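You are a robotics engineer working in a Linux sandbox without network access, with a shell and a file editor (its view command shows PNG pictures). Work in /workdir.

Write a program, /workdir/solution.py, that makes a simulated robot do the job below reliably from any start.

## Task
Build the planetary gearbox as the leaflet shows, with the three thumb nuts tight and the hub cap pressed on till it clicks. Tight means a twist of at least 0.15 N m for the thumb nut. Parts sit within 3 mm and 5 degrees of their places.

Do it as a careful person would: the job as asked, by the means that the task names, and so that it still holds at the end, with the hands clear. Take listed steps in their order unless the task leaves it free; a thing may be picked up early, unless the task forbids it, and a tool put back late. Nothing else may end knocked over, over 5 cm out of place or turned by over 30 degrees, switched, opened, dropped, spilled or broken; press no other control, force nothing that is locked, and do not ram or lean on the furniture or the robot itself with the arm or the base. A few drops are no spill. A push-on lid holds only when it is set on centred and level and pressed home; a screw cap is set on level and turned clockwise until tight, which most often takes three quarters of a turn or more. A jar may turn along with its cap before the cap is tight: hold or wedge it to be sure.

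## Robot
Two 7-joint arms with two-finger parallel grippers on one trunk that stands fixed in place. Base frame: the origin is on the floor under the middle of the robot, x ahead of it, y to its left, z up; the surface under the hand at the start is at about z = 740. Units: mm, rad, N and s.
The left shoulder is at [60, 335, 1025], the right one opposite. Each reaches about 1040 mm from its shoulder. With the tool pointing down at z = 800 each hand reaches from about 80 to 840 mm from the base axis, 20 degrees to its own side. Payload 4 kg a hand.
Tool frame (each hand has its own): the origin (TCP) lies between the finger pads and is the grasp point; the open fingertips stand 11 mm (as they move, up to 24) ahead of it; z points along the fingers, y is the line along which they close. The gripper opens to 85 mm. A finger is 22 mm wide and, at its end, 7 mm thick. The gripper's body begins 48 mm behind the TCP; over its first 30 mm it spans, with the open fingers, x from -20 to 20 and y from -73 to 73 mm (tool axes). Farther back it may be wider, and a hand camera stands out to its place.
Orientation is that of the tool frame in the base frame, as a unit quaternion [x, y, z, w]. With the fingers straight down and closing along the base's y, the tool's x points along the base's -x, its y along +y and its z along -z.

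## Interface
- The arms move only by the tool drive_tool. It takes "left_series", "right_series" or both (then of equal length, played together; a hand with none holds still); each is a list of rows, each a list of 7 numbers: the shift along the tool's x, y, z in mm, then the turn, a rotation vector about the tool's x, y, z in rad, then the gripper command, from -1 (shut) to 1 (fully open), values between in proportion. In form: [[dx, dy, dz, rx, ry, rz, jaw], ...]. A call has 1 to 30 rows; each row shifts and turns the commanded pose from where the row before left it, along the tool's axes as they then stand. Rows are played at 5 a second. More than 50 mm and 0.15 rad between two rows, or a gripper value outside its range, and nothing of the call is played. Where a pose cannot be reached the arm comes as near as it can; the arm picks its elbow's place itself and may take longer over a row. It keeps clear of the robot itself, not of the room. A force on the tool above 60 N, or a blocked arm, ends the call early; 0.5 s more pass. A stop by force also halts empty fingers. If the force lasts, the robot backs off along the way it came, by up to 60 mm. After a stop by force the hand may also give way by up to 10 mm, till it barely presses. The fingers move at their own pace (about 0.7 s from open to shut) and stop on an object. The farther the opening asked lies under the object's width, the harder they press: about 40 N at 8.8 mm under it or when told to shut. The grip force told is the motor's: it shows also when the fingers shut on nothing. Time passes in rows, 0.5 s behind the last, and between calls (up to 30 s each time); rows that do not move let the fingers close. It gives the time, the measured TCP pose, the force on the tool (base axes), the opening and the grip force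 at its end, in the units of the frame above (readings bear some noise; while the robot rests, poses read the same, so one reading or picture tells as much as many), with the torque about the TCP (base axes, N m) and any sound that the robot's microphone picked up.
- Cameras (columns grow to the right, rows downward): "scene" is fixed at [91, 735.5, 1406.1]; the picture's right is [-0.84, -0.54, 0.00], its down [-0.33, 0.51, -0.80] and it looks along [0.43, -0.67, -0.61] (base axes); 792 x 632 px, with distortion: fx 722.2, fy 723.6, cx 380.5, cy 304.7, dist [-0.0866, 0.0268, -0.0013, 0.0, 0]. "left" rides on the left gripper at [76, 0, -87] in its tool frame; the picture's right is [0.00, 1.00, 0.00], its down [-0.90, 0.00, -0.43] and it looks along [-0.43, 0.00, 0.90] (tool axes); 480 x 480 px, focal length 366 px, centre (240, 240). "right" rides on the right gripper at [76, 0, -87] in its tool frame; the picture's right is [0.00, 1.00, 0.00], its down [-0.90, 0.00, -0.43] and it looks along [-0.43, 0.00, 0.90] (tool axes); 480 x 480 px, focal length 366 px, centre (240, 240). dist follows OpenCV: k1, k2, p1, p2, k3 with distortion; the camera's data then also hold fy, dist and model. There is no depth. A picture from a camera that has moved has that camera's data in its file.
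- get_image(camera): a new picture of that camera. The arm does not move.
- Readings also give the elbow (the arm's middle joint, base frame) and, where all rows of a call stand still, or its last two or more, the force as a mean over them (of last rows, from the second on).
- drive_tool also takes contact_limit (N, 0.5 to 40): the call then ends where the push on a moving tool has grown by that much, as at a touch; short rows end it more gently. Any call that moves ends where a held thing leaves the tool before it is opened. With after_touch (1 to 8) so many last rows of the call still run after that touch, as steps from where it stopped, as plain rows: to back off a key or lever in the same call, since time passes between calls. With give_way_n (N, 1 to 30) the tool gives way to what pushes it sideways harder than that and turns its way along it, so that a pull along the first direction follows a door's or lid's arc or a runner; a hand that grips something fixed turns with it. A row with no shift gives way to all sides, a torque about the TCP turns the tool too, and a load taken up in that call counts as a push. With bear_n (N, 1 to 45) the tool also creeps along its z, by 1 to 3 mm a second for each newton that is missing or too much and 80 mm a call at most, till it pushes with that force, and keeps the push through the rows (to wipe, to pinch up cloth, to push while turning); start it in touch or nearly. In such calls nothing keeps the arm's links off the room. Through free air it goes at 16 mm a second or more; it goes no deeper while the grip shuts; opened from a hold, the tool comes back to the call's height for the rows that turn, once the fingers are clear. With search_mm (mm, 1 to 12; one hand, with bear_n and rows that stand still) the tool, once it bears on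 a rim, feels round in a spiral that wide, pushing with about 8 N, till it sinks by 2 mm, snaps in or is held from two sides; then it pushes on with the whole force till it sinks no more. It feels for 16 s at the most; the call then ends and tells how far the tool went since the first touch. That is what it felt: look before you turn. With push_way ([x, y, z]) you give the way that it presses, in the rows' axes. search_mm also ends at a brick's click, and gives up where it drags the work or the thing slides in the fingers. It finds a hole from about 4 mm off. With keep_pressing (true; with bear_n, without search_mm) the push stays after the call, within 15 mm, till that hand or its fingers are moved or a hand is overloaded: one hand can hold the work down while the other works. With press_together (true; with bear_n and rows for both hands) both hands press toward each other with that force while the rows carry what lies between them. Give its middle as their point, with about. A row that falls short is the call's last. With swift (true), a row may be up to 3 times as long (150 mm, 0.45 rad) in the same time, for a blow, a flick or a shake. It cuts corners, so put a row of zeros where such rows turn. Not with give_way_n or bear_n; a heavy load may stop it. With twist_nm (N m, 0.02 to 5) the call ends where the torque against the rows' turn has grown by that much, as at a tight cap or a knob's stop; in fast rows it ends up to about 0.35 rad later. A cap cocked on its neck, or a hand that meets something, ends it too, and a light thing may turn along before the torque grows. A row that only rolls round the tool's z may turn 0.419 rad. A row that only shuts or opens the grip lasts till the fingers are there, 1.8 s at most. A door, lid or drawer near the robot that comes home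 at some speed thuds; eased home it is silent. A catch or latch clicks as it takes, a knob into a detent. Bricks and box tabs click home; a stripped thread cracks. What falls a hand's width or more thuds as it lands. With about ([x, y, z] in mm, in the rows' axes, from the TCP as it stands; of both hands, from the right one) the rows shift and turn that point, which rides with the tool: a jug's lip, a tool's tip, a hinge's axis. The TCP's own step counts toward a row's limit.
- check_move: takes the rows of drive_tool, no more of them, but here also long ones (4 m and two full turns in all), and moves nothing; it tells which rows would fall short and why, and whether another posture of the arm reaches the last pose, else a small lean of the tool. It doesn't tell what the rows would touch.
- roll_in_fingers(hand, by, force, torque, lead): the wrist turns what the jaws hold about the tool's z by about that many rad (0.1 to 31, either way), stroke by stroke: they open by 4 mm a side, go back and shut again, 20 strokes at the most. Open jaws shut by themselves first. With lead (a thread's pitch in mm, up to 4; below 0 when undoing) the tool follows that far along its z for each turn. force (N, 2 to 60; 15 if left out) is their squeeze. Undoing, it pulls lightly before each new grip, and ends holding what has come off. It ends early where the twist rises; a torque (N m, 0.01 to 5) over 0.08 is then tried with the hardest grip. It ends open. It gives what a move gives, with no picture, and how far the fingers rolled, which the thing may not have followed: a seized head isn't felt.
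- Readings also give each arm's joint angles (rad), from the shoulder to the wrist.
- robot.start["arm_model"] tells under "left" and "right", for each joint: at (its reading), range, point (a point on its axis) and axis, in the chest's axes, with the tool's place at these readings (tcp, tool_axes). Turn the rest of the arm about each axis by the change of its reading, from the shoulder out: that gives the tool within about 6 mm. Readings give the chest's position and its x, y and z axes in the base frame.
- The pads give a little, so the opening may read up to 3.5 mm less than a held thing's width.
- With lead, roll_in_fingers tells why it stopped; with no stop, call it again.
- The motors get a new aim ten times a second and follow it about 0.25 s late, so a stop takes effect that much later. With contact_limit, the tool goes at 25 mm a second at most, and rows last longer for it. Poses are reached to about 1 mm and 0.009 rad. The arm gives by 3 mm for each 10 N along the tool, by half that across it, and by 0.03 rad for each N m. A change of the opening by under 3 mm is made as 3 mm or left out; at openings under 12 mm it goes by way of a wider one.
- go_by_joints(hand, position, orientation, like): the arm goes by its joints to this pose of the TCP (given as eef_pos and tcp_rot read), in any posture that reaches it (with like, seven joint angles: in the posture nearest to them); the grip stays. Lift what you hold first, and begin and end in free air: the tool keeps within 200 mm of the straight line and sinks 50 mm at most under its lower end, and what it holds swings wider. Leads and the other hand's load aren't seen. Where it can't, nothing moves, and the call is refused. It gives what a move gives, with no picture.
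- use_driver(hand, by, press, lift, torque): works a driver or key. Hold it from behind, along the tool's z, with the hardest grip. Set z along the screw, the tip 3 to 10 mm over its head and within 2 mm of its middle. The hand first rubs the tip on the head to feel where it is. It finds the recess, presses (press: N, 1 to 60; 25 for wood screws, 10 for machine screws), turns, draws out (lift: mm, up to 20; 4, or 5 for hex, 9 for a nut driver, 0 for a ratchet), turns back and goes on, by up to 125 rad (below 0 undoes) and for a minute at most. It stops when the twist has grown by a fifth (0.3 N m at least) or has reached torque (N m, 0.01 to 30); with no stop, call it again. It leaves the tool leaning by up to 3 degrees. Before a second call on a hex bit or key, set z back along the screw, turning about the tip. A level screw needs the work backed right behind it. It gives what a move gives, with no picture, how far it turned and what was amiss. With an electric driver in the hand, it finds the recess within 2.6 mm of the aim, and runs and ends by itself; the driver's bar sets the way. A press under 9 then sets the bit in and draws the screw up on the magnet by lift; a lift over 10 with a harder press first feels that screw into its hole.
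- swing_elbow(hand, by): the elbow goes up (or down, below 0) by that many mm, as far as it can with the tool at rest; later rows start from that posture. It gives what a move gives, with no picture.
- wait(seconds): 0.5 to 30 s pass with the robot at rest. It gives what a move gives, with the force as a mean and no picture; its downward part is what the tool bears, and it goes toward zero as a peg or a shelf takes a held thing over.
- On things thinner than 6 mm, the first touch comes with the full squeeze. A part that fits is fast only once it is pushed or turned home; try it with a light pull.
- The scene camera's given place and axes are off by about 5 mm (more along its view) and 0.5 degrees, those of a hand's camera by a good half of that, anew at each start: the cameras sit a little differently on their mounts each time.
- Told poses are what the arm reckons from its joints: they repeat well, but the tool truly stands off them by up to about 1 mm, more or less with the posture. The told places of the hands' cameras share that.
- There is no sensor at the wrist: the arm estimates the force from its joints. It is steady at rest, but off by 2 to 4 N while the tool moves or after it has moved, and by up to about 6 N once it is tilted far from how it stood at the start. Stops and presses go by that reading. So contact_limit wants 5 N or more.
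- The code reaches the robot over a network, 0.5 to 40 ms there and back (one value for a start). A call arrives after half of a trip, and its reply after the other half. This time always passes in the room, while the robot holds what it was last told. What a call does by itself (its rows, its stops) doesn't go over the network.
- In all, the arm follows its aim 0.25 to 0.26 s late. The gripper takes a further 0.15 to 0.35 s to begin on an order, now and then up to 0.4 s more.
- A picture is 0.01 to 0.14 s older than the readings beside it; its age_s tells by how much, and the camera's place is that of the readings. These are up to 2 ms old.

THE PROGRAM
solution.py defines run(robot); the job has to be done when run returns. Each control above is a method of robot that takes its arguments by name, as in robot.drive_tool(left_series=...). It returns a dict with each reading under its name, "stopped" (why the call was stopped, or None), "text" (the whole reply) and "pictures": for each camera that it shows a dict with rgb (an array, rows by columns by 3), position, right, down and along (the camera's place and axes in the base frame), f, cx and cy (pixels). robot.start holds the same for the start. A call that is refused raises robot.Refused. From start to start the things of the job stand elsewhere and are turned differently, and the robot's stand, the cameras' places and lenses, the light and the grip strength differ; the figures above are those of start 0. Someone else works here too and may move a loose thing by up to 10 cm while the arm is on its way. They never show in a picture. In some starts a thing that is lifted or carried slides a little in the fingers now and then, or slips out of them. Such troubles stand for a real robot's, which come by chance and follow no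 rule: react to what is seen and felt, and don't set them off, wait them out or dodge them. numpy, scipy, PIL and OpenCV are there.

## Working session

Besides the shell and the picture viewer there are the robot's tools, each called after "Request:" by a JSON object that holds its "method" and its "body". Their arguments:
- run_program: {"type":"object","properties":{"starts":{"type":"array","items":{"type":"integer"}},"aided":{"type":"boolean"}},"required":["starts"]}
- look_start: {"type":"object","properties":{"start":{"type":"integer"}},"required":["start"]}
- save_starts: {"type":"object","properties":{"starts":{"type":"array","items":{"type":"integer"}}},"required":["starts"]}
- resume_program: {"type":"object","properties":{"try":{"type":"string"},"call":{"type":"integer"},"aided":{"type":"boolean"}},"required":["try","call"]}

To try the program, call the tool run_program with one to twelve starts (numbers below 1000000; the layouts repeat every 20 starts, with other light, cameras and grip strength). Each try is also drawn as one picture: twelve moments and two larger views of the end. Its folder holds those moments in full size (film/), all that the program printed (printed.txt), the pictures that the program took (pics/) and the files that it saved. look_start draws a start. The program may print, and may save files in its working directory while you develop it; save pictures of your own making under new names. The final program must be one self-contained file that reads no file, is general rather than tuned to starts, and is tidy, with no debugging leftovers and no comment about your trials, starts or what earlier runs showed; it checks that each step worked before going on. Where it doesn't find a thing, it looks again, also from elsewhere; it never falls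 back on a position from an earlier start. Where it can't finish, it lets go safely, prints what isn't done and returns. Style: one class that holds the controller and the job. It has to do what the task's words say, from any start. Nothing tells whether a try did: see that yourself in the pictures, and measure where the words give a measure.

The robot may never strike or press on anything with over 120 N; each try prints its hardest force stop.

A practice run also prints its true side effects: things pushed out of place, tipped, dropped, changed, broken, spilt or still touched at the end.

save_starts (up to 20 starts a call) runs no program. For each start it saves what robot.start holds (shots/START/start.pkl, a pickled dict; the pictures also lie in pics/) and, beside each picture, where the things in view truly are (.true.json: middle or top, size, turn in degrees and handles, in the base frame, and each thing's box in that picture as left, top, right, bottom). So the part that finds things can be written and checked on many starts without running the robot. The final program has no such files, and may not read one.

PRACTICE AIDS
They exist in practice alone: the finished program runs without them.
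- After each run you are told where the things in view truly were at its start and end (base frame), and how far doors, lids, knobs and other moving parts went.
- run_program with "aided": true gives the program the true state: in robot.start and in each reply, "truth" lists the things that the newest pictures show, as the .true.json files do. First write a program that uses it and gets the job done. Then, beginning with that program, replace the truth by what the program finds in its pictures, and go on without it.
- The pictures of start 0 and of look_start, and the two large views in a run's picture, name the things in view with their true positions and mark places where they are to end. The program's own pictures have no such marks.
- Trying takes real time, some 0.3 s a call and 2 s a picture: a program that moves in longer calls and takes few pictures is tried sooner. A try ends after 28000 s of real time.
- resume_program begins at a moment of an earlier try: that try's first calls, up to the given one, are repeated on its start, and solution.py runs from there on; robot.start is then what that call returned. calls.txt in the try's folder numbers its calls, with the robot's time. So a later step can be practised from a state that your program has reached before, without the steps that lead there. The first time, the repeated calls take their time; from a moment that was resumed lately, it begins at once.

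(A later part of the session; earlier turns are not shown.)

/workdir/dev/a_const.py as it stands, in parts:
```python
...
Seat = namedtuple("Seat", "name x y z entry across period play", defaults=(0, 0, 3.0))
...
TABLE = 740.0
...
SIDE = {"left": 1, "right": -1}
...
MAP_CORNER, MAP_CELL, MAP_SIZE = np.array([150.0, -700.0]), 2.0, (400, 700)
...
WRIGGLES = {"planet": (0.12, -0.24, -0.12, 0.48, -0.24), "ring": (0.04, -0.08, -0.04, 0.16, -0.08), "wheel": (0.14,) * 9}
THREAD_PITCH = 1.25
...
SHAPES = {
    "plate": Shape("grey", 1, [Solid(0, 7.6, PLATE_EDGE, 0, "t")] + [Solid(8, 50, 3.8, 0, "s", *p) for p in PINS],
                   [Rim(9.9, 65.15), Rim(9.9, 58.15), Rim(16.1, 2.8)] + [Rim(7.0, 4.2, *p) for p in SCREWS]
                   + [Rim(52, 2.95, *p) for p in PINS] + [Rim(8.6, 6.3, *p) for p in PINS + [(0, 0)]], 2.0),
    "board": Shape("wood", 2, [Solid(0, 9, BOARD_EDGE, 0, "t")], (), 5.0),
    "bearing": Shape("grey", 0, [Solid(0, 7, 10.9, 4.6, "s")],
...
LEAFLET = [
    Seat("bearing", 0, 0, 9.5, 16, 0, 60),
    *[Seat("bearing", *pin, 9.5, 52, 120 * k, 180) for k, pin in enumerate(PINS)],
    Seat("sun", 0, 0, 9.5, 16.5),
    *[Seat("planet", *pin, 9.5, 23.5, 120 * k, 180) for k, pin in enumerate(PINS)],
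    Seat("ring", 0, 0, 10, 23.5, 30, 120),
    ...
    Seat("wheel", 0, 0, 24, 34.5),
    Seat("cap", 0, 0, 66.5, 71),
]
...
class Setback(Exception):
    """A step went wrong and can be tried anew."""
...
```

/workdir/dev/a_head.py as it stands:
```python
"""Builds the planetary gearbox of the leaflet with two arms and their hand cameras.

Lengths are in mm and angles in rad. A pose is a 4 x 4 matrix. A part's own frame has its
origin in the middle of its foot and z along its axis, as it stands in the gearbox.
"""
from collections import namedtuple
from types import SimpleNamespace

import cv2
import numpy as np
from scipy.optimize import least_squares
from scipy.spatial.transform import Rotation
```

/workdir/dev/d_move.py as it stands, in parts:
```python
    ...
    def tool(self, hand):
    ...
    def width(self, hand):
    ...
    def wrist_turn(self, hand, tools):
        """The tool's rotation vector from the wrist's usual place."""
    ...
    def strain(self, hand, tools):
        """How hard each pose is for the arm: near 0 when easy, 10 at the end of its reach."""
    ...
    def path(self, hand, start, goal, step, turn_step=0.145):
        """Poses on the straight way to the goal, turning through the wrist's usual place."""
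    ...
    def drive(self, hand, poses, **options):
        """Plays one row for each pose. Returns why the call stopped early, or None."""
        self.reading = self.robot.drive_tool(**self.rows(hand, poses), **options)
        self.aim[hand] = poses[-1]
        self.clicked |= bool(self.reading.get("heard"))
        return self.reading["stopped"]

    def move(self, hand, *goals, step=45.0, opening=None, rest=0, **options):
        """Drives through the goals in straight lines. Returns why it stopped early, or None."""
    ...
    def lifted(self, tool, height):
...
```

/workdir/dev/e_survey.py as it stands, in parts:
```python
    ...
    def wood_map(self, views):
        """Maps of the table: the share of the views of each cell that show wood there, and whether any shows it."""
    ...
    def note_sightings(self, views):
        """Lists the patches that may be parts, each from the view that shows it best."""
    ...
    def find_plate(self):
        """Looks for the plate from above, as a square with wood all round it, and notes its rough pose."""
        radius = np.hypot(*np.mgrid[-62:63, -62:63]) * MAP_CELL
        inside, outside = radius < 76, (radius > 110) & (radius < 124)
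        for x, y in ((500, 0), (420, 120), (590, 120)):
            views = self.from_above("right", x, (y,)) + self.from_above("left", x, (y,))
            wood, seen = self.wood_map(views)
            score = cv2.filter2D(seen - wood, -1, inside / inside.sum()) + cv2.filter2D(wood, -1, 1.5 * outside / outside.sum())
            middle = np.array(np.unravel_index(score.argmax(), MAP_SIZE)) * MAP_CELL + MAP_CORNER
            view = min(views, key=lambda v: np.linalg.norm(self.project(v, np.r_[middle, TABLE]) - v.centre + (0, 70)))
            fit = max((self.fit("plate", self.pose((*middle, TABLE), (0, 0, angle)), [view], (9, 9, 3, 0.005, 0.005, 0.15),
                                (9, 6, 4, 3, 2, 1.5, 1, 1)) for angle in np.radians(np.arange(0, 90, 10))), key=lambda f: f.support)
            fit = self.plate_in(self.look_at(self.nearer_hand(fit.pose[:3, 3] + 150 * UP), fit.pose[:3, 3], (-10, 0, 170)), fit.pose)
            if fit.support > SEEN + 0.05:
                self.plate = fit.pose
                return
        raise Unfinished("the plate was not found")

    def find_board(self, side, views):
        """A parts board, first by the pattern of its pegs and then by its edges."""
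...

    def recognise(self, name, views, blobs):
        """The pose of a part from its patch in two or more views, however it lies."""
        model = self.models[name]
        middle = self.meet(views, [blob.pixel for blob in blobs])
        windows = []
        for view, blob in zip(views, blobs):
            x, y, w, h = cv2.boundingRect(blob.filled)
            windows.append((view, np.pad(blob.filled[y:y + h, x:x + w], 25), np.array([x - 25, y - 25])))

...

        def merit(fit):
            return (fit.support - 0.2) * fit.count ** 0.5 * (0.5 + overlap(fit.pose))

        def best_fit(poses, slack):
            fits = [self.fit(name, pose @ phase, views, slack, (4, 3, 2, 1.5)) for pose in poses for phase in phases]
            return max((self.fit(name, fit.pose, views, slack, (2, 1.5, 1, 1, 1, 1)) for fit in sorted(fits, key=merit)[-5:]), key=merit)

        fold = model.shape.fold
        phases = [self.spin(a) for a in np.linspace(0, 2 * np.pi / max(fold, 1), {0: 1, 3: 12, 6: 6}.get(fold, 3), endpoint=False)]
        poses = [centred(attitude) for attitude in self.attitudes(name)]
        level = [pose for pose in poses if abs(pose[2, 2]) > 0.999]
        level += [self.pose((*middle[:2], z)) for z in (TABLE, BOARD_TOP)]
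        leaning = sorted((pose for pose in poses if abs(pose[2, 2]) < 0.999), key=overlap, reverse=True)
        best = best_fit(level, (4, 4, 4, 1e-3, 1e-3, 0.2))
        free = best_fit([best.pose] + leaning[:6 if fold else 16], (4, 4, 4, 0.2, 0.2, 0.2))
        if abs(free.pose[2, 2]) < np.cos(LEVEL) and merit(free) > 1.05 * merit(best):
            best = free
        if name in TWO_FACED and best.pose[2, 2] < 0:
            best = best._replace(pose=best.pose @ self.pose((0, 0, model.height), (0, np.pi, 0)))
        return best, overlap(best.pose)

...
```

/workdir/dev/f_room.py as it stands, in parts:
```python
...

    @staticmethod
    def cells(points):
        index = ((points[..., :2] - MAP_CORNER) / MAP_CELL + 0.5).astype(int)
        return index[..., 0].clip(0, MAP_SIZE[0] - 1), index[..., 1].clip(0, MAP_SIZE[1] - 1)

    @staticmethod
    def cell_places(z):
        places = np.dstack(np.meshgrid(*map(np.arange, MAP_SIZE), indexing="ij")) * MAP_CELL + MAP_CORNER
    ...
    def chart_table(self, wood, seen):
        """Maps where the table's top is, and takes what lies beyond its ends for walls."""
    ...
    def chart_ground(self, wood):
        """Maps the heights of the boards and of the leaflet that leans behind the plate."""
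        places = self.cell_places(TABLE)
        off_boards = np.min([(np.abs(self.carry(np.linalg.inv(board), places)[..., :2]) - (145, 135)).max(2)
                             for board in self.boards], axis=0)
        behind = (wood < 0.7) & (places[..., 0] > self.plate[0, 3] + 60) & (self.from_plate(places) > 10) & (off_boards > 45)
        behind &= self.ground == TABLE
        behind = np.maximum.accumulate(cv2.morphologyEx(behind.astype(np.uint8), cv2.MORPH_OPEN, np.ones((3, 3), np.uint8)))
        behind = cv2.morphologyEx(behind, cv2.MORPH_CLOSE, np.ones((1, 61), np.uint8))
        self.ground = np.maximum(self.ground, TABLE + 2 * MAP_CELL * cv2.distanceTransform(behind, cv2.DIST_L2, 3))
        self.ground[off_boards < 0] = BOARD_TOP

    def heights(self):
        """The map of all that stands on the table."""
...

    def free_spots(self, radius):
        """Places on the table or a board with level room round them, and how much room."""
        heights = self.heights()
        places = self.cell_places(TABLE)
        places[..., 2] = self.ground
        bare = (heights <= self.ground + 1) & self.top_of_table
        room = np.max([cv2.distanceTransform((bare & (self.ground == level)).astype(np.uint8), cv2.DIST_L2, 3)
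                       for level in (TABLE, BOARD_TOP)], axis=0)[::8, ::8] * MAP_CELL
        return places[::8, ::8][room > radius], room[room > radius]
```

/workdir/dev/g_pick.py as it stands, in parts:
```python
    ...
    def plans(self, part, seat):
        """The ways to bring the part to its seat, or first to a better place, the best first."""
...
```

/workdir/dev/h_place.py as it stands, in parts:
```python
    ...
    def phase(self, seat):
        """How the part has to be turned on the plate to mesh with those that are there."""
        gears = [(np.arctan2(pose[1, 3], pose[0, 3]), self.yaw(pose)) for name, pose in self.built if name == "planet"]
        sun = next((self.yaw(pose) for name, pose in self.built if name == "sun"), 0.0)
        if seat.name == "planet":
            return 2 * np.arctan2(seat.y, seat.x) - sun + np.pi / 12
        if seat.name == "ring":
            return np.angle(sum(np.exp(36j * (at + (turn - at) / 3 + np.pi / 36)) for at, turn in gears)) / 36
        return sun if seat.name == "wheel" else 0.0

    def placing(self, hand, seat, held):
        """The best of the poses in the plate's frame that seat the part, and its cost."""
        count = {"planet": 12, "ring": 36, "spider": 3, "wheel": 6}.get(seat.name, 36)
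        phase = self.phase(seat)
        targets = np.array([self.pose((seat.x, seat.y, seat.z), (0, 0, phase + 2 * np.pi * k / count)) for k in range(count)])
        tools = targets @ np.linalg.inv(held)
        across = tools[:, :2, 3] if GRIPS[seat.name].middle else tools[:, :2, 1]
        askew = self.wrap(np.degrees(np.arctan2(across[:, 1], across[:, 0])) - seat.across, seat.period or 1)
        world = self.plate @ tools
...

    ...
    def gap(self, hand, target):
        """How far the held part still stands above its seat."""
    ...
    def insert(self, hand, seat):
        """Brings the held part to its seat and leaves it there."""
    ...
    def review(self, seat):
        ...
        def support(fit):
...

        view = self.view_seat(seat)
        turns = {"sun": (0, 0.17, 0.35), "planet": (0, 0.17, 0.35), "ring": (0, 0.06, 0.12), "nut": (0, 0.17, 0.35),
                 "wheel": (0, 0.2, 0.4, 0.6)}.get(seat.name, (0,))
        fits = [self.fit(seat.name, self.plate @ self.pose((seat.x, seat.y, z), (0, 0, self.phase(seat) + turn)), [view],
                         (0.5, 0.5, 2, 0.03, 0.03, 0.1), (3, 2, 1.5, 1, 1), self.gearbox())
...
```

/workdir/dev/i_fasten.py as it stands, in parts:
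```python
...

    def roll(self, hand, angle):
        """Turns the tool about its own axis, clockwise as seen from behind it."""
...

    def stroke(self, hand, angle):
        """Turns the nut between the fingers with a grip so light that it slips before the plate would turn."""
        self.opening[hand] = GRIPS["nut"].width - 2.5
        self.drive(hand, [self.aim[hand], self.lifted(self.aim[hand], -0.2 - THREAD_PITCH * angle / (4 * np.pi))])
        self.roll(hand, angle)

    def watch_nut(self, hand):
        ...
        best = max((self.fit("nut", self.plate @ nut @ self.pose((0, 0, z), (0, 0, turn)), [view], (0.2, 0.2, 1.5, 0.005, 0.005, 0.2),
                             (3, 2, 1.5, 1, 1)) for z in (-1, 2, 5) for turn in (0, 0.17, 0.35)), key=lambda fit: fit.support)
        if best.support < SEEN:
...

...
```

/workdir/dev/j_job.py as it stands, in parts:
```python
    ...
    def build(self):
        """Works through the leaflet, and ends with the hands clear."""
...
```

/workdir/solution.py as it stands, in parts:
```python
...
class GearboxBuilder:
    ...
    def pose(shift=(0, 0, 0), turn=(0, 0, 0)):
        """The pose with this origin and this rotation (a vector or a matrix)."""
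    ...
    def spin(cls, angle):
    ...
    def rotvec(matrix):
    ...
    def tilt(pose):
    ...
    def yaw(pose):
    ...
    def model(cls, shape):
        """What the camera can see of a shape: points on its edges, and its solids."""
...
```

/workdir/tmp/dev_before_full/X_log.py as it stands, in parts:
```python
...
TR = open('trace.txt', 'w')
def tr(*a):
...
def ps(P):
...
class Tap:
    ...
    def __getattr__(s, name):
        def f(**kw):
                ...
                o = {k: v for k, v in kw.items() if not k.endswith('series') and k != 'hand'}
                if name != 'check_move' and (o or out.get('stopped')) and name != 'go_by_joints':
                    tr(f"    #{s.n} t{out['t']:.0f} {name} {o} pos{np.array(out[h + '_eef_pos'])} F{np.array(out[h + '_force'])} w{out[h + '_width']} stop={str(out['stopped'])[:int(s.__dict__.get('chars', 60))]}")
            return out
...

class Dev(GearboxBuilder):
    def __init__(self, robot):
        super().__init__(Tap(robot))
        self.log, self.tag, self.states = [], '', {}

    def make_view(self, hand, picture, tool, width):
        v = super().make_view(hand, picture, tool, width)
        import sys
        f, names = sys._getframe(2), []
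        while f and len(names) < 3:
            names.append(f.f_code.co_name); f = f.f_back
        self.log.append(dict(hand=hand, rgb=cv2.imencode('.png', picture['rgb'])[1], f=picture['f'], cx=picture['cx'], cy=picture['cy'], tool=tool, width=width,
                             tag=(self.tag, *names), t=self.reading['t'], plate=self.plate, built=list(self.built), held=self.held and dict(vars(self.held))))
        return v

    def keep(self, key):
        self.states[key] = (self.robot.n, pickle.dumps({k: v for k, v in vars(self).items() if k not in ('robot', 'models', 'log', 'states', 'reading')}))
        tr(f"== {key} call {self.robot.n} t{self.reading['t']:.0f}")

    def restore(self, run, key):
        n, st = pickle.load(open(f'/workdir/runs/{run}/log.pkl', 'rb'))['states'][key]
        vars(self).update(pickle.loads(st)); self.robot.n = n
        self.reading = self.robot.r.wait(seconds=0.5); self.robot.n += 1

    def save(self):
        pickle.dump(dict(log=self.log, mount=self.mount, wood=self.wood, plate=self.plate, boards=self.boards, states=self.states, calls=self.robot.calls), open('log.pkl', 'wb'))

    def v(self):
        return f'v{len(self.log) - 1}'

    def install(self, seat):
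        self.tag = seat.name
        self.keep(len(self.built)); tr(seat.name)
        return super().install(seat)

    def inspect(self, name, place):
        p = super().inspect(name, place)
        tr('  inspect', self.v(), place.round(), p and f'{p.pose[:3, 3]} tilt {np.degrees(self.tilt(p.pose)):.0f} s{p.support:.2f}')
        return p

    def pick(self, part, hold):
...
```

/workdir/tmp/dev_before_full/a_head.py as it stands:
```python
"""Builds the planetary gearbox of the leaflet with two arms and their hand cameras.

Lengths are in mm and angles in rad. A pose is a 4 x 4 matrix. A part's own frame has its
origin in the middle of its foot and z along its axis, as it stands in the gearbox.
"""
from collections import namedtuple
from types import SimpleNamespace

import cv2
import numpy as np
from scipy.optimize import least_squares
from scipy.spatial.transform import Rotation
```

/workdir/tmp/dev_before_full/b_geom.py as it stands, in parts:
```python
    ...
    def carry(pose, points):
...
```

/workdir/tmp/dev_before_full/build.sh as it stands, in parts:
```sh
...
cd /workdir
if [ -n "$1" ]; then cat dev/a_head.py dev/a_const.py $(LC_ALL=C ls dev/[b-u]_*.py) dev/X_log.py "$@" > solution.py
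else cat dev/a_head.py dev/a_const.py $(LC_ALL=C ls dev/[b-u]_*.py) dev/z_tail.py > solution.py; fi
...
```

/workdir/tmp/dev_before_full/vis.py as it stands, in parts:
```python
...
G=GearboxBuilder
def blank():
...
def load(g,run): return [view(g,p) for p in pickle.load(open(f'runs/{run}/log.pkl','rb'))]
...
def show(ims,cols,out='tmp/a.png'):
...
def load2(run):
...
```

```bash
            self.bear(hand, tool, min(0.55 * missing, 8), 0)
        raise Setback("the fingers find nothing to press on")

    def bear(self, hand, tool, depth, angle):
        """Presses so much deeper and turns by the angle, and keeps the fingertips from straying off this pose."""
        inward = (np.array(SHOULDER) * (1, SIDE[hand], 1) - tool[:3, 3]) * (1, 1, 0)
        astray = (self.tool(hand) - tool)[:3, 3] * (1, 1, 0)
        shift = depth * (0.19 * inward / np.linalg.norm(inward) - UP) - astray * max(1 - 1.2 / (np.linalg.norm(astray) + 1e-9), 0)
        steps = [self.pose(shift * share) @ self.aim[hand] @ self.spin(angle * share) for share in (0.5, 1, 1)]
        if self.drive(hand, steps) or np.linalg.norm(astray) > 6:
            self.aim[hand] = self.lifted(self.tool(hand), -0.65 * self.reading[hand + "_force"][2])
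            raise Setback("the fingers do not stay on the part")

    def ease_off(self, hand, tool):
        """Takes the push away and lifts the fingertips over this pose."""
        free = self.aim[hand].copy()
        free[:3, 3] = tool[:3, 3] + 8 * UP
        self.move(hand, free, step=9, rest=1)

    def tighten(self, hand, seat):
        """Twists the nut under the pressed fingertips till they slip on it. Returns the twist that the wrist felt."""
        step = np.radians(15)
        z, before = self.watch_nut(hand)
        tool = self.over_seat(hand, seat, z + self.models["nut"].height, 0, self.stroke_start(hand, seat))
        self.press_on(hand, tool, NUT_PRESS)
        loaded, twists = self.reading[hand + "_ft_torque"][2], []
        for _ in range(round(STROKE / step)):
            self.bear(hand, tool, 0, step)
            z, turn = self.watch_nut(hand)
            follows = abs(self.wrap(turn - before + step, 2 * step)) < 0.4 * step
            twists = [] if follows else twists + [self.reading[hand + "_ft_torque"][2]]
            before = turn
            if len(twists) == 4:
                break
        self.ease_off(hand, tool)
        if len(twists) < 4 or z > seat.z + 1.2:
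            return 0.0
        return np.mean(twists[1:]) - (loaded + self.reading[hand + "_ft_torque"][2]) / 2

    def screw_down(self, seat):
        hand = self.nearer_hand(self.carry(self.plate, (seat.x, seat.y, HOVER + 30)))
        self.run_down(hand, seat)
        if not any(self.tighten(hand, seat) > TIGHT for _ in range(3)):
            raise Setback("the nut is not felt to be tight")

    def snap_cap(self, seat):
        """Presses the cap home, unless it has clicked already."""
        if not self.clicked:
            hand = self.nearer_hand(self.carry(self.plate, (0, 0, seat.z + 50)))
            tool = self.over_seat(hand, seat, seat.z + self.models["cap"].height + 1, 0, 0)
            if self.reach(hand, self.lifted(tool, 15), opening=0):
                self.press_on(hand, tool, CAP_PRESS)
                self.ease_off(hand, tool)
        if not self.clicked:
            raise Setback("the cap has not clicked")
E
cat > dev/j_job.py <<'E'

    # ------------------------------------------------------------------ the job

    def look_round(self):
        """Finds the plate, learns on it how each camera sits, and maps the table."""
        for hand in SIDE:
            self.set_posture(hand)
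        self.find_plate()
        close, wide = {}, {}
        for hand in (self.working, OTHER[self.working]):
            close[hand], wide[hand] = self.calibrate(hand), self.overview(hand)
        wood, seen = self.wood_map([view for hand in SIDE for view in close[hand] + wide[hand]])
        self.chart_table(wood, seen)
        self.sightings = self.note_sightings(wide["left"]) + self.note_sightings(wide["right"])
        self.boards = [self.find_board(hand, wide[hand]).pose for hand in SIDE]
        self.chart_ground(wood)
        for hand in SIDE:
            self.survey(wide[hand])

    def free_hand(self):
        """Lifts the working hand clear, and sets down on the table what it holds. Returns where, or None."""
        hand, place = self.working, None
        try:
            self.move(hand, self.lifted(self.aim[hand], max(self.rise(hand, self.aim[hand]), 0)), step=6)
            if self.held:
                goal, _ = self.set_down(hand, self.held.name, self.held.pose)
                self.put_down(hand, goal)
                place = goal[:3, 3]
        except Setback as setback:
            print(setback)
            self.let_go(hand, self.width(hand) + 10)
        return place

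    def install(self, seat):
        """Finds a part for this seat and fits it."""
        count, part, place = len(self.built), None, None
        self.bad_grasps = []
        for _ in range(TRIES):
            part = part or (place is not None and self.inspect(seat.name, place + 8 * UP, 45)) or self.locate(seat.name)
            place = self.carry(part.pose, self.models[seat.name].middle) - 8 * UP
            try:
                plan = self.choose_plan(part, seat)
                taken, part = self.pick(part, plan.hold), None
                if not taken:
                    continue
                if not plan.seats:
                    self.put_down(plan.hold.hand, plan.goal)
                    place = plan.goal[:3, 3]
                    continue
                self.insert(plan.hold.hand, seat)
            except Setback as setback:
                print(setback)
                below = self.tool(self.working)[:3, 3] * (1, 1, 0) + TABLE * UP
                place = self.free_hand()
                place = below if place is None else place
            part = self.review(seat)
            if len(self.built) > count:
                return
        raise Unfinished(f"a {seat.name} could not be fitted")

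    def fasten(self, seat):
        """Tightens a nut or presses the cap home. Returns whether that is done."""
        for _ in range(3):
            try:
                (self.screw_down if seat.name == "nut" else self.snap_cap)(seat)
                return True
            except Setback as setback:
                print(setback)
                self.free_hand()
                self.view_seat(seat)
        return False

    def build(self):
        """Works through the leaflet, and ends with the hands clear."""
        undone = []
        try:
            self.look_round()
            for seat in LEAFLET:
                self.clicked = False
                self.install(seat)
                if seat.name in ("nut", "cap") and not self.fasten(seat):
                    undone.append(f"a {seat.name} is not known to be fast")
        except (Unfinished, self.robot.Refused) as trouble:
            print(trouble)
        undone += [f"a {seat.name} is not fitted" for seat in LEAFLET[len(self.built):]]
        print("Not done: " + "; ".join(undone) if undone else "The gearbox is built.")
        self.free_hand()
        self.park(self.working)
E
cat > dev/z_tail.py <<'E'


def run(robot):
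    GearboxBuilder(robot).build()
E
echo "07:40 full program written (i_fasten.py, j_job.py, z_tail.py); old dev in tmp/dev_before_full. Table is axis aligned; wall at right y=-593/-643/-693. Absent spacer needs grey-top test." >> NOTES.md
```

```text
(no output)
```

```bash
cd /workdir; cat > tmp/ed.py <<'E'
def sub(f,a,b,n=1):
    f='/workdir/dev/'+f if '/' not in f else f
    s=open(f).read(); assert s.count(a)>=1,(f,a); open(f,'w').write(s.replace(a,b,n))
def between(f,a,b,new):
    f='/workdir/dev/'+f if '/' not in f else f
    s=open(f).read(); i=s.index(a); j=s.index(b,i) if b else len(s); open(f,'w').write(s[:i]+new+s[j:])
E
PYTHONPATH=tmp python3 - <<'E'
from ed import *
sub('i_fasten.py','-0.2 - THREAD_PITCH * angle / (4 * np.pi)','-0.1 - THREAD_PITCH * angle / (2 * np.pi)')
sub('i_fasten.py','''        if self.drive(hand, steps) or np.linalg.norm(astray) > 6:
            self.aim[hand] = self.lifted(self.tool(hand), -0.65 * self.reading[hand + "_force"][2])
            raise Setback("the fingers do not stay on the part")
''','''        if np.linalg.norm(astray) > 6:
            raise Setback("the fingers do not stay on the part")
        self.insist(hand, steps)
''')
between('i_fasten.py','    def roll(','    def stroke(','''    def insist(self, hand, poses):
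        """Plays these poses, whether or not the work lets the tool follow them."""
        if self.drive(hand, poses):
            self.aim[hand] = self.tool(hand)
            raise Setback("the arm was stopped")

    def roll(self, hand, angle):
        """Turns the tool about its own axis, clockwise as seen from behind it."""
        count = int(abs(angle) / 0.41) + 1
        self.insist(hand, [self.aim[hand] @ self.spin(angle * (k + 1) / count) for k in range(count)])

''')
sub('i_fasten.py','self.drive(hand, [self.aim[hand], self.lifted','self.insist(hand, [self.aim[hand], self.lifted')
sub('d_move.py','bool(self.reading.get("heard"))','"snap" in str(self.reading.get("heard"))')
sub('a_const.py','Seat("cap", 0, 0, 66.5, 71)','Seat("cap", 0, 0, 66.5, 71, play=3.6)')
sub('e_survey.py','''                self.plate = fit.pose
                return
''','''                self.plate = self.pose((*fit.pose[:2, 3], TABLE), (0, 0, self.yaw(fit.pose)))
                return
''')
sub('f_room.py','''        behind &= self.ground == TABLE
        behind = np.maximum.accumulate(cv2.morphologyEx(behind.astype(np.uint8), cv2.MORPH_OPEN, np.ones((3, 3), np.uint8)))
        behind = cv2.morphologyEx(behind, cv2.MORPH_CLOSE, np.ones((1, 61), np.uint8))
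''','''        behind = cv2.morphologyEx((behind & (self.ground == TABLE)).astype(np.uint8), cv2.MORPH_OPEN, np.ones((3, 3), np.uint8))
        _, patches, sizes, _ = cv2.connectedComponentsWithStats(cv2.morphologyEx(behind, cv2.MORPH_CLOSE, np.ones((11, 11), np.uint8)))
        behind &= sizes[patches, cv2.CC_STAT_AREA] * MAP_CELL ** 2 > 3000
        behind = cv2.morphologyEx(np.maximum.accumulate(behind), cv2.MORPH_CLOSE, np.ones((1, 61), np.uint8))
''')
between('f_room.py','    def free_spots(',None,'''    def free_spots(self, radius):
        """Places on the bare table with room for this radius, and how much room they have."""
        bare = (self.heights() <= TABLE + 1) & self.top_of_table
        room = cv2.distanceTransform(bare.astype(np.uint8), cv2.DIST_L2, 3)[::10, ::10] * MAP_CELL
        if room.max() <= radius:
            raise Setback("there is no free place on the table")
        return self.cell_places(TABLE)[::10, ::10][room > radius], room[room > radius]
''')
sub('h_place.py','return sun if seat.name == "wheel" else 0.0','return 0.0')
sub('h_place.py','''{"planet": 12, "ring": 36, "spider": 3, "wheel": 6}''','''{"planet": 12, "spider": 3}''')
sub('h_place.py','''        turns = {"sun": (0, 0.17, 0.35), "planet": (0, 0.17, 0.35), "ring": (0, 0.06, 0.12), "nut": (0, 0.17, 0.35),
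                 "wheel": (0, 0.2, 0.4, 0.6)}.get(seat.name, (0,))
''','''        turns = (0,) if seat.name == "spider" else self.turns(seat.name)
''')
sub('e_survey.py','''    def recognise(self''','''    @staticmethod
    def turns(name):
        """Turns about a part's axis, of which one is near enough to any for a fit."""
        fold = SHAPES[name].fold
        return np.linspace(0, 2 * np.pi / max(fold, 1), {0: 1, 3: 12, 6: 6}.get(fold, 3), endpoint=False)

    def recognise(self''')
sub('e_survey.py','''        fold = model.shape.fold
        phases = [self.spin(a) for a in np.linspace(0, 2 * np.pi / max(fold, 1), {0: 1, 3: 12, 6: 6}.get(fold, 3), endpoint=False)]
''','''        phases = [self.spin(turn) for turn in self.turns(name)]
''')
sub('e_survey.py','leaning[:6 if fold else 16]','leaning[:6 if model.shape.fold else 16]')
sub('i_fasten.py','for turn in (0, 0.17, 0.35))','for turn in self.turns("nut"))')
sub('j_job.py','''        try:
            self.move(hand, self.lifted(self.aim[hand], max(self.rise''','''        try:
            if not self.held and 5 < self.width(hand) < 77:
                self.move(hand, opening=self.width(hand) + 8, rest=1)
            self.move(hand, self.lifted(self.aim[hand], max(self.rise''')

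between('X_log.py','class Dev(',None,'''class Dev(GearboxBuilder):
    def __init__(self, robot):
        super().__init__(Tap(robot))
        self.log, self.tag, self.states, self.t0 = [], '', {}, time.time()

    def make_view(self, hand, picture, tool, width):
        v = super().make_view(hand, picture, tool, width)
        import sys
        f, names = sys._getframe(2), []
        while f and len(names) < 3:
            names.append(f.f_code.co_name); f = f.f_back
        self.log.append(dict(hand=hand, rgb=cv2.imencode('.png', picture['rgb'])[1], f=picture['f'], cx=picture['cx'], cy=picture['cy'], tool=tool, width=width,
                             tag=(self.tag, *names), t=self.reading['t'], plate=self.plate, built=list(self.built), held=self.held and dict(vars(self.held)), call=self.robot.n))
        return v

    def keep(self, key):
        import zlib
        self.states[key] = (self.robot.n, zlib.compress(pickle.dumps({k: v for k, v in vars(self).items() if k not in ('robot', 'models', 'log', 'states', 'reading', 't0')}), 1))
        tr(f"== {key} call {self.robot.n} t{self.reading['t']:.0f} real {time.time() - self.t0:.0f}")

    def restore(self, run, key):
        import zlib
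        n, st = pickle.load(open(f'/workdir/runs/{run}/log.pkl', 'rb'))['states'][key]
        vars(self).update(pickle.loads(zlib.decompress(st) if st[0] == 0x78 else st)); self.robot.n = n
        self.reading = self.robot.r.wait(seconds=0.5); self.robot.n += 1

    def save(self):
        pickle.dump(dict(log=self.log, mount=self.mount, wood=self.wood, plate=self.plate, boards=self.boards, states=self.states, calls=self.robot.calls), open('log.pkl', 'wb'))

    def v(self):
        return f'v{len(self.log) - 1}'

    def install(self, seat):
        self.tag = seat.name
        self.keep(len(self.built)); tr(seat.name)
        return super().install(seat)

    def fasten(self, seat):
        self.keep(f'f{len(self.built) - 1}')
        return super().fasten(seat)

    def survey(self, views):
        super().survey(views); tr('  survey', views[0].hand, self.v(), len(self.sightings))

    def find_plate(self):
        super().find_plate(); tr('  find_plate', self.v(), ps(self.plate))

    def inspect(self, name, place, *a):
        p = super().inspect(name, place, *a)
        tr('  inspect', self.v(), place.round(), p and f'{p.pose[:3, 3]} tilt {np.degrees(self.tilt(p.pose)):.0f} s{p.support:.2f}')
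        return p

    def within_reach(self, hand, *goals):
        r = super().within_reach(hand, *goals)
        if not r: tr('  short', hand, self.robot.calls[-1][3]['text'][22:150])
        return r

    def choose_plan(self, part, seat):
        t = time.time(); p = super().choose_plan(part, seat); hold = p.hold; W = part.pose @ hold.tool
        tr(f'  plan {hold.hand} {"seats" if p.seats else "SHIFT"} cost {p.cost:.1f}/{hold.cost:.1f} open {hold.opening} turn {np.degrees(self.wrist_turn(hold.hand, W)).round()} in tool {np.linalg.inv(hold.tool)[:3, 3]}',
           '' if p.seats else f'to {ps(p.goal)} turn {np.degrees(self.wrist_turn(hold.hand, p.goal @ hold.tool)).round()} {time.time() - t:.0f}s')
        return p

    def pick(self, part, hold):
        ok = super().pick(part, hold)
        tr('  pick', self.v(), ok, 'w', self.width(hold.hand), 'grip', self.reading[hold.hand + '_grasp_force'])
        return ok

    def measure_held(self, view):
        a = self.held.pose
        r = super().measure_held(view); b = self.held.pose
        d, w = b[:3, 3] - a[:3, 3], np.degrees(self.rotvec(b @ np.linalg.inv(a)))
        tr('  held', self.v(), 'shift', d, 'turn', w.round(1), f's{r.support:.2f}', 'SLID' if np.abs(d).max() > 1 or abs(w[1]) > 2 else '')
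        return r

    def track_plate(self, view, *o):
        a = self.plate
        r = super().track_plate(view, *o); d, w = self.plate[:3, 3] - a[:3, 3], np.degrees(self.rotvec(self.plate @ np.linalg.inv(a)))
        if not r or np.abs(d).max() > 1.2 or abs(w[2]) > .7: tr('  plate', self.v(), d, w, r)
        return r

    def off(self, hand, target):
        T = self.tool(hand)
        return (T[:3, :3].T @ (T @ self.held.pose - self.plate @ target)[:3, 3])[:2]

    def lower(self, hand, seat, target):
        o = self.off(hand, target)
        super().lower(hand, seat, target)
        tr(f'  lower gap {self.gap(hand, target):.1f}', o, self.off(hand, target), 'turn', np.degrees(self.wrist_turn(hand, self.tool(hand))).round())

    def wriggle(self, hand, seat, target):
        super().wriggle(hand, seat, target)
        if seat.name in WRIGGLES: tr(f'  wriggle gap {self.gap(hand, target):.1f}')

    def review(self, seat):
        n = len(self.built); fits = []; orig = self.fit
        def fit(name, *a, **k):
            f = orig(name, *a, **k)
            if name == seat.name and a[2][2] == 2: fits.append(f)
            return f
        self.fit = fit
        try: r = super().review(seat)
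        finally: del self.fit
        b = max(fits, key=lambda f: f.support)
        tr('  review', self.v(), 'SEATED' if len(self.built) > n else 'STUCK' if r else 'ABSENT', (np.linalg.inv(self.plate) @ b.pose)[:3, 3] - (seat.x, seat.y, seat.z), f'tilt {np.degrees(self.tilt(b.pose)):.1f} s{b.support:.2f}', [round(float(np.degrees(self.yaw(p)) % 30)) for n, p in self.built if n in ('sun', 'planet')])
        return r

    def watch_nut(self, hand):
        z, a = super().watch_nut(hand); r = self.reading
        tr(f'    nut {self.v()} z {z:.2f} yaw {np.degrees(a) % 30:.1f} Q {r[hand + "_ft_torque"][2]} F {r[hand + "_force"]} off', (self.tool(hand) - self.plate @ self.built[-1][1])[:2, 3])
        return z, a

    def tighten(self, hand, seat):
        q = super().tighten(hand, seat); tr(f'  tighten {q:.2f} Q after {self.reading[hand + "_ft_torque"][2]}')
        return q

    def press_on(self, hand, tool, force):
        super().press_on(hand, tool, force); tr('  pressed', self.reading[hand + '_force'], 'Q', self.reading[hand + '_ft_torque'][2], (self.tool(hand) - tool)[:3, 3], (self.aim[hand] - tool)[:3, 3])


def print(*a, file=None, flush=False):
    import builtins
    builtins.print(*a, file=file, flush=flush)
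    if file is None: builtins.print('!!', *a, file=TR, flush=True)
''')
sub('X_log.py','''                if name != 'check_move' and (o or out.get('stopped')) and name != 'go_by_joints':''','''                if out.get('heard'): tr(f"    #{s.n} HEARD {out['heard']}")
                if name != 'check_move' and out.get('stopped') and 'as much as was asked' not in out['stopped']:''')
sub('X_log.py',"s.__dict__.get('chars', 60)","s.__dict__.get('chars', 110)")
E
cat > dev/F.py <<'E'


def run(robot):
    g = Dev(robot)
    try:
        g.build()
    finally:
        g.keep('end')
        g.save()
E
sh dev/build.sh dev/F.py; python3 -m pyflakes solution.py 2>&1 | head
cat > tmp/t26.py <<'E'
"""offline: look_round maps + plans on logged data"""
__import__('sys').path.insert(0,'/workdir/dev')
from vis import *
import time
ims=[]
for r in ('013_start7','013_start12','009_start3','009_start13','009_start1','009_start0'):
    g,V=load2(r); g.top_of_table=np.ones(MAP_SIZE,bool); g.bad_grasps=[]; g.working='left'
    views=[V[i] for i in range(2,18)]
    wide={h:[v for v in views if v.hand==h and v.tool[2,3]>1050] for h in SIDE}
    print(r,[len(w) for w in wide.values()])
    wood,seen=g.wood_map(views); g.chart_table(wood,seen)
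    g.sightings=g.note_sightings(wide['left'])+g.note_sightings(wide['right'])
    g.boards=[g.find_board(h,wide[h]).pose for h in SIDE]; g.chart_ground(wood)
    for h in SIDE: g.survey(wide[h])
    H=g.heights()-740
    im=np.dstack([np.clip(H*6,0,255),g.top_of_table*90,np.clip((g.ground-740)*8,0,255)]).astype(np.uint8)
    for b in g.sightings:
        c=G.cells(b.place); cv2.circle(im,(int(c[1]),int(c[0])),3,(255,255,255),1)
    ims.append(im[::-1,::-1].copy())
    pickle.dump({k:v for k,v in vars(g).items() if k not in('d','models')},open(f'tmp/map_{r}.pkl','wb'))
show(ims,2)
E
python3 tmp/t26.py
```

```text
python3.13: No module named pyflakes
013_start7 [4, 4]
013_start12 [4, 4]
009_start3 [3, 1]Traceback (most recent call last):
  File "/workdir/tmp/t26.py", line 14, in <module>
    for h in SIDE: g.survey(wide[h])
                   ~~~~~~~~^^^^^^^^^
  File "/workdir/tmp/built.py", line 665, in survey
    self.chart_clutter(views, views[2].tool[:3, 3], np.array([330, 380]))
                              ~~~~~^^^
IndexError: list index out of range
```

```bash
cd /workdir; sed -i "s/for r in ('013_start7','013_start12','009_start3','009_start13','009_start1','009_start0'):/for r in ('013_start7','013_start12','013_start6','012_start0'):/" tmp/t26.py; python3 tmp/t26.py; cat > tmp/t27.py <<'E'
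__import__('sys').path.insert(0,'/workdir/dev')
from vis import *
import time
g=blank(); vars(g).update(pickle.load(open('tmp/map_013_start7.pkl','rb')))
g.clutter[:]=TABLE
def rest(name,xy,tilt,az):
    R=g.spin(np.radians(az))@g.pose(turn=(0,np.radians(tilt),0)); z=g.carry(R,np.vstack(g.models[name].hulls))[:,2].min()
    return g.pose((*xy,TABLE-z))@R
S={s.name:s for s in LEAFLET}
for name,xy,tilt,az in [('spacer',(255,342),0,0),('spacer',(250,301),90,0),('spacer',(250,301),90,180),('spacer',(250,301),90,90),('spacer',(660,430),90,0),('spacer',(660,430),90,180),('spacer',(660,430),90,90),
    ('planet',(245,290),23,0),('planet',(245,290),23,180),('sun',(245,290),21,180),('sun',(245,290),21,0),('nut',(245,-242),48,180),('nut',(245,-242),48,0),('wheel',(494,-360),75,0),('wheel',(494,-360),75,180),('wheel',(494,-360),75,90),
    ('cap',(245,-314),0,0),('cap',(245,-314),180,0),('cap',(245,-314),90,180),('cap',(245,-314),90,0),('cap',(245,-314),35,180),('cap',(450,-370),180,0),('planet',(330,90),180,0),('wheel',(330,90),180,0),('sun',(330,90),180,0),('sun',(330,90),40,0),('sun',(330,90),130,0),('bearing',(330,90),90,0)]:
    part=SimpleNamespace(name=name,pose=rest(name,xy,tilt,az),support=.6); t=time.time()
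    P=g.plans(part,S[name])
    if not P: print(name,xy,tilt,az,'none'); continue
    p=P[0]; h=p.hold; W=part.pose@h.tool; Q=p.goal@h.tool
    print(f'{name:7s}{xy} t{tilt} a{az}: {h.hand} {"seat" if p.seats else "shift"} {p.cost:.1f}/{h.cost:.1f} strain {g.strain(h.hand,W):.1f} pick',np.degrees(g.wrist_turn(h.hand,W)).round(),'put',np.degrees(g.wrist_turn(h.hand,Q)).round(),p.goal[:3,3].round(),f'lean {np.degrees(g.tilt(p.goal)):.0f} {time.time()-t:.1f}s')
E
python3 tmp/t27.py
```

```text
013_start7 [4, 4]
013_start12 [4, 4]
013_start6 [4, 4]
spacer (255, 342) t0 a0: left shift 7.2/0.9 strain 0.2 pick [19. 19. 89.] put [24. -0.  0.] [510. 600. 740.] lean 0 1.5s
spacer (250, 301) t90 a0: left shift 20.5/14.1 strain 0.2 pick [37. 37. 84.] put [-43.   0.  -0.] [470. 620. 740.] lean 0 1.2s
spacer (250, 301) t90 a180: right shift 36.4/29.5 strain 28.6 pick [ 51. -51. -79.] put [-24.   0.  -0.] [ 490. -460.  740.] lean 0 1.2s
spacer (250, 301) t90 a90: left shift 36.1/29.7 strain 2.6 pick [-66. -13.  -9.] put [24.  3. 15.] [430. 660. 740.] lean 0 1.2s
spacer (660, 430) t90 a0: left shift 376.8/370.4 strain 163.0 pick [37. 14. 91.] put [-58.  -8.  14.] [430. 620. 740.] lean 0 1.2s
spacer (660, 430) t90 a180: left shift 13.9/7.6 strain 0.2 pick [-44. -44.  82.] put [34. -0.  0.] [450. 640. 740.] lean 0 1.2s
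spacer (660, 430) t90 a90: left shift 12.8/6.5 strain 0.0 pick [-39.  -0.   0.] put [51. -0.  0.] [410. 680. 740.] lean 0 1.2s
planet (245, 290) t23 a0: left shift 7.1/0.7 strain 0.2 pick [15. 20. 74.] put [ 0.  0. 15.] [410. 680. 740.] lean 0 0.9s
planet (245, 290) t23 a180: left shift 8.3/1.9 strain 0.2 pick [21.  9. 76.] put [43.  6. 14.] [410. 680. 740.] lean 0 0.9s
sun    (245, 290) t21 a180: left shift 8.2/2.2 strain 0.0 pick [ 43. -20.   8.] put [43. -0.  0.] [410. 680. 740.] lean 0 0.9s
sun    (245, 290) t21 a0: left shift 6.4/0.3 strain 0.0 pick [ 0. 21. -0.] put [0. 0. 0.] [410. 680. 740.] lean 0 0.9s
nut    (245, -242) t48 a180: right shift 11.4/4.6 strain 0.4 pick [-19. -15. -69.] put [-51.   0.  -0.] [ 490. -480.  740.] lean 0 1.1s
nut    (245, -242) t48 a0: right shift 7.2/0.4 strain 0.2 pick [-37.  37. -84.] put [0. 0. 0.] [ 490. -460.  740.] lean 0 1.1s
wheel  (494, -360) t75 a0: right shift 55.3/1.8 strain 0.2 pick [-25.  25. -87.] put [43. -0. -0.] [ 490. -440.  740.] lean 0 0.9s
wheel  (494, -360) t75 a180: right shift 9.8/2.8 strain 0.2 pick [ -3. -38. -73.] put [-51.   0.  -0.] [ 490. -440.  740.] lean 0 1.0s
wheel  (494, -360) t75 a90: right shift 7.8/0.6 strain 0.0 pick [-51.  -0.  -0.] put [24. -0. -0.] [ 630. -360.  740.] lean 0 0.9s
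cap    (245, -314) t0 a0: right shift 7.9/0.9 strain 0.2 pick [-22.  13. -59.] put [-24.   0.  -0.] [ 490. -460.  740.] lean 0 1.4s
cap    (245, -314) t180 a0: right shift 22.8/3.8 strain 0.4 pick [  31.  -76. -117.] put [-24.   3. -15.] [ 412. -433.  751.] lean 90 2.3s
cap    (245, -314) t90 a180: left shift 40.8/34.7 strain 31.8 pick [-63. -42.  87.] put [24.  3. 15.] [430. 660. 740.] lean 0 1.2s
cap    (245, -314) t90 a0: right shift 12.8/5.6 strain 0.2 pick [-37.  37. -84.] put [43. -0. -0.] [ 630. -180.  740.] lean 0 1.1s
cap    (245, -314) t35 a180: right shift 10.3/3.3 strain 0.8 pick [-20.   4. -78.] put [-51.  -7.  14.] [ 490. -480.  740.] lean 0 1.1s
cap    (450, -370) t180 a0: right shift 25.4/6.5 strain 0.9 pick [  19.  -72. -135.] put [-34.  -0.  -0.] [ 370. -432.  751.] lean 90 2.2s
planet (330, 90) t180 a0: left shift 19.7/1.3 strain 0.3 pick [-46. -60.  92.] put [24.  3. 15.] [432. 673. 761.] lean 90 1.8s
wheel  (330, 90) t180 a0: left shift 19.3/1.2 strain 0.3 pick [-51. -51.  79.] put [24. -0.  0.] [490. 597. 765.] lean 90 1.8s
sun    (330, 90) t180 a0: left shift 40.4/22.3 strain 0.2 pick [ 30. -13. -44.] put [-58.  -8.  14.] [407. 632. 761.] lean 90 1.9s
sun    (330, 90) t40 a0: left shift 6.5/0.4 strain 0.0 pick [ 5. 40. 14.] put [ 0.  0. 15.] [410. 680. 740.] lean 0 0.9s
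sun    (330, 90) t130 a0: left shift 18.7/0.6 strain 0.3 pick [22. 22. 88.] put [-12.   0.  -0.] [410. 692. 761.] lean 90 1.8s
bearing(330, 90) t90 a0: left shift 20.6/14.1 strain 0.3 pick [25. 25. 87.] put [-57. -15.  27.] [410. 680. 740.] lean 0 1.1sTraceback (most recent call last):
  File "/workdir/tmp/t26.py", line 8, in <module>
    views=[V[i] for i in range(2,18)]
           ~^^^
  File "/workdir/dev/vis.py", line 80, in __getitem__
    p=dict(d['log'][i]); p['rgb']=cv2.imdecode(p['rgb'],1); v=g.make_view(p['hand'],p,p['tool'],p['width']); v.rgb=p['rgb']; v.tag=p['tag']; v.t=p['t']; return v
           ~~~~~~~~^^^
IndexError: list index out of range
```

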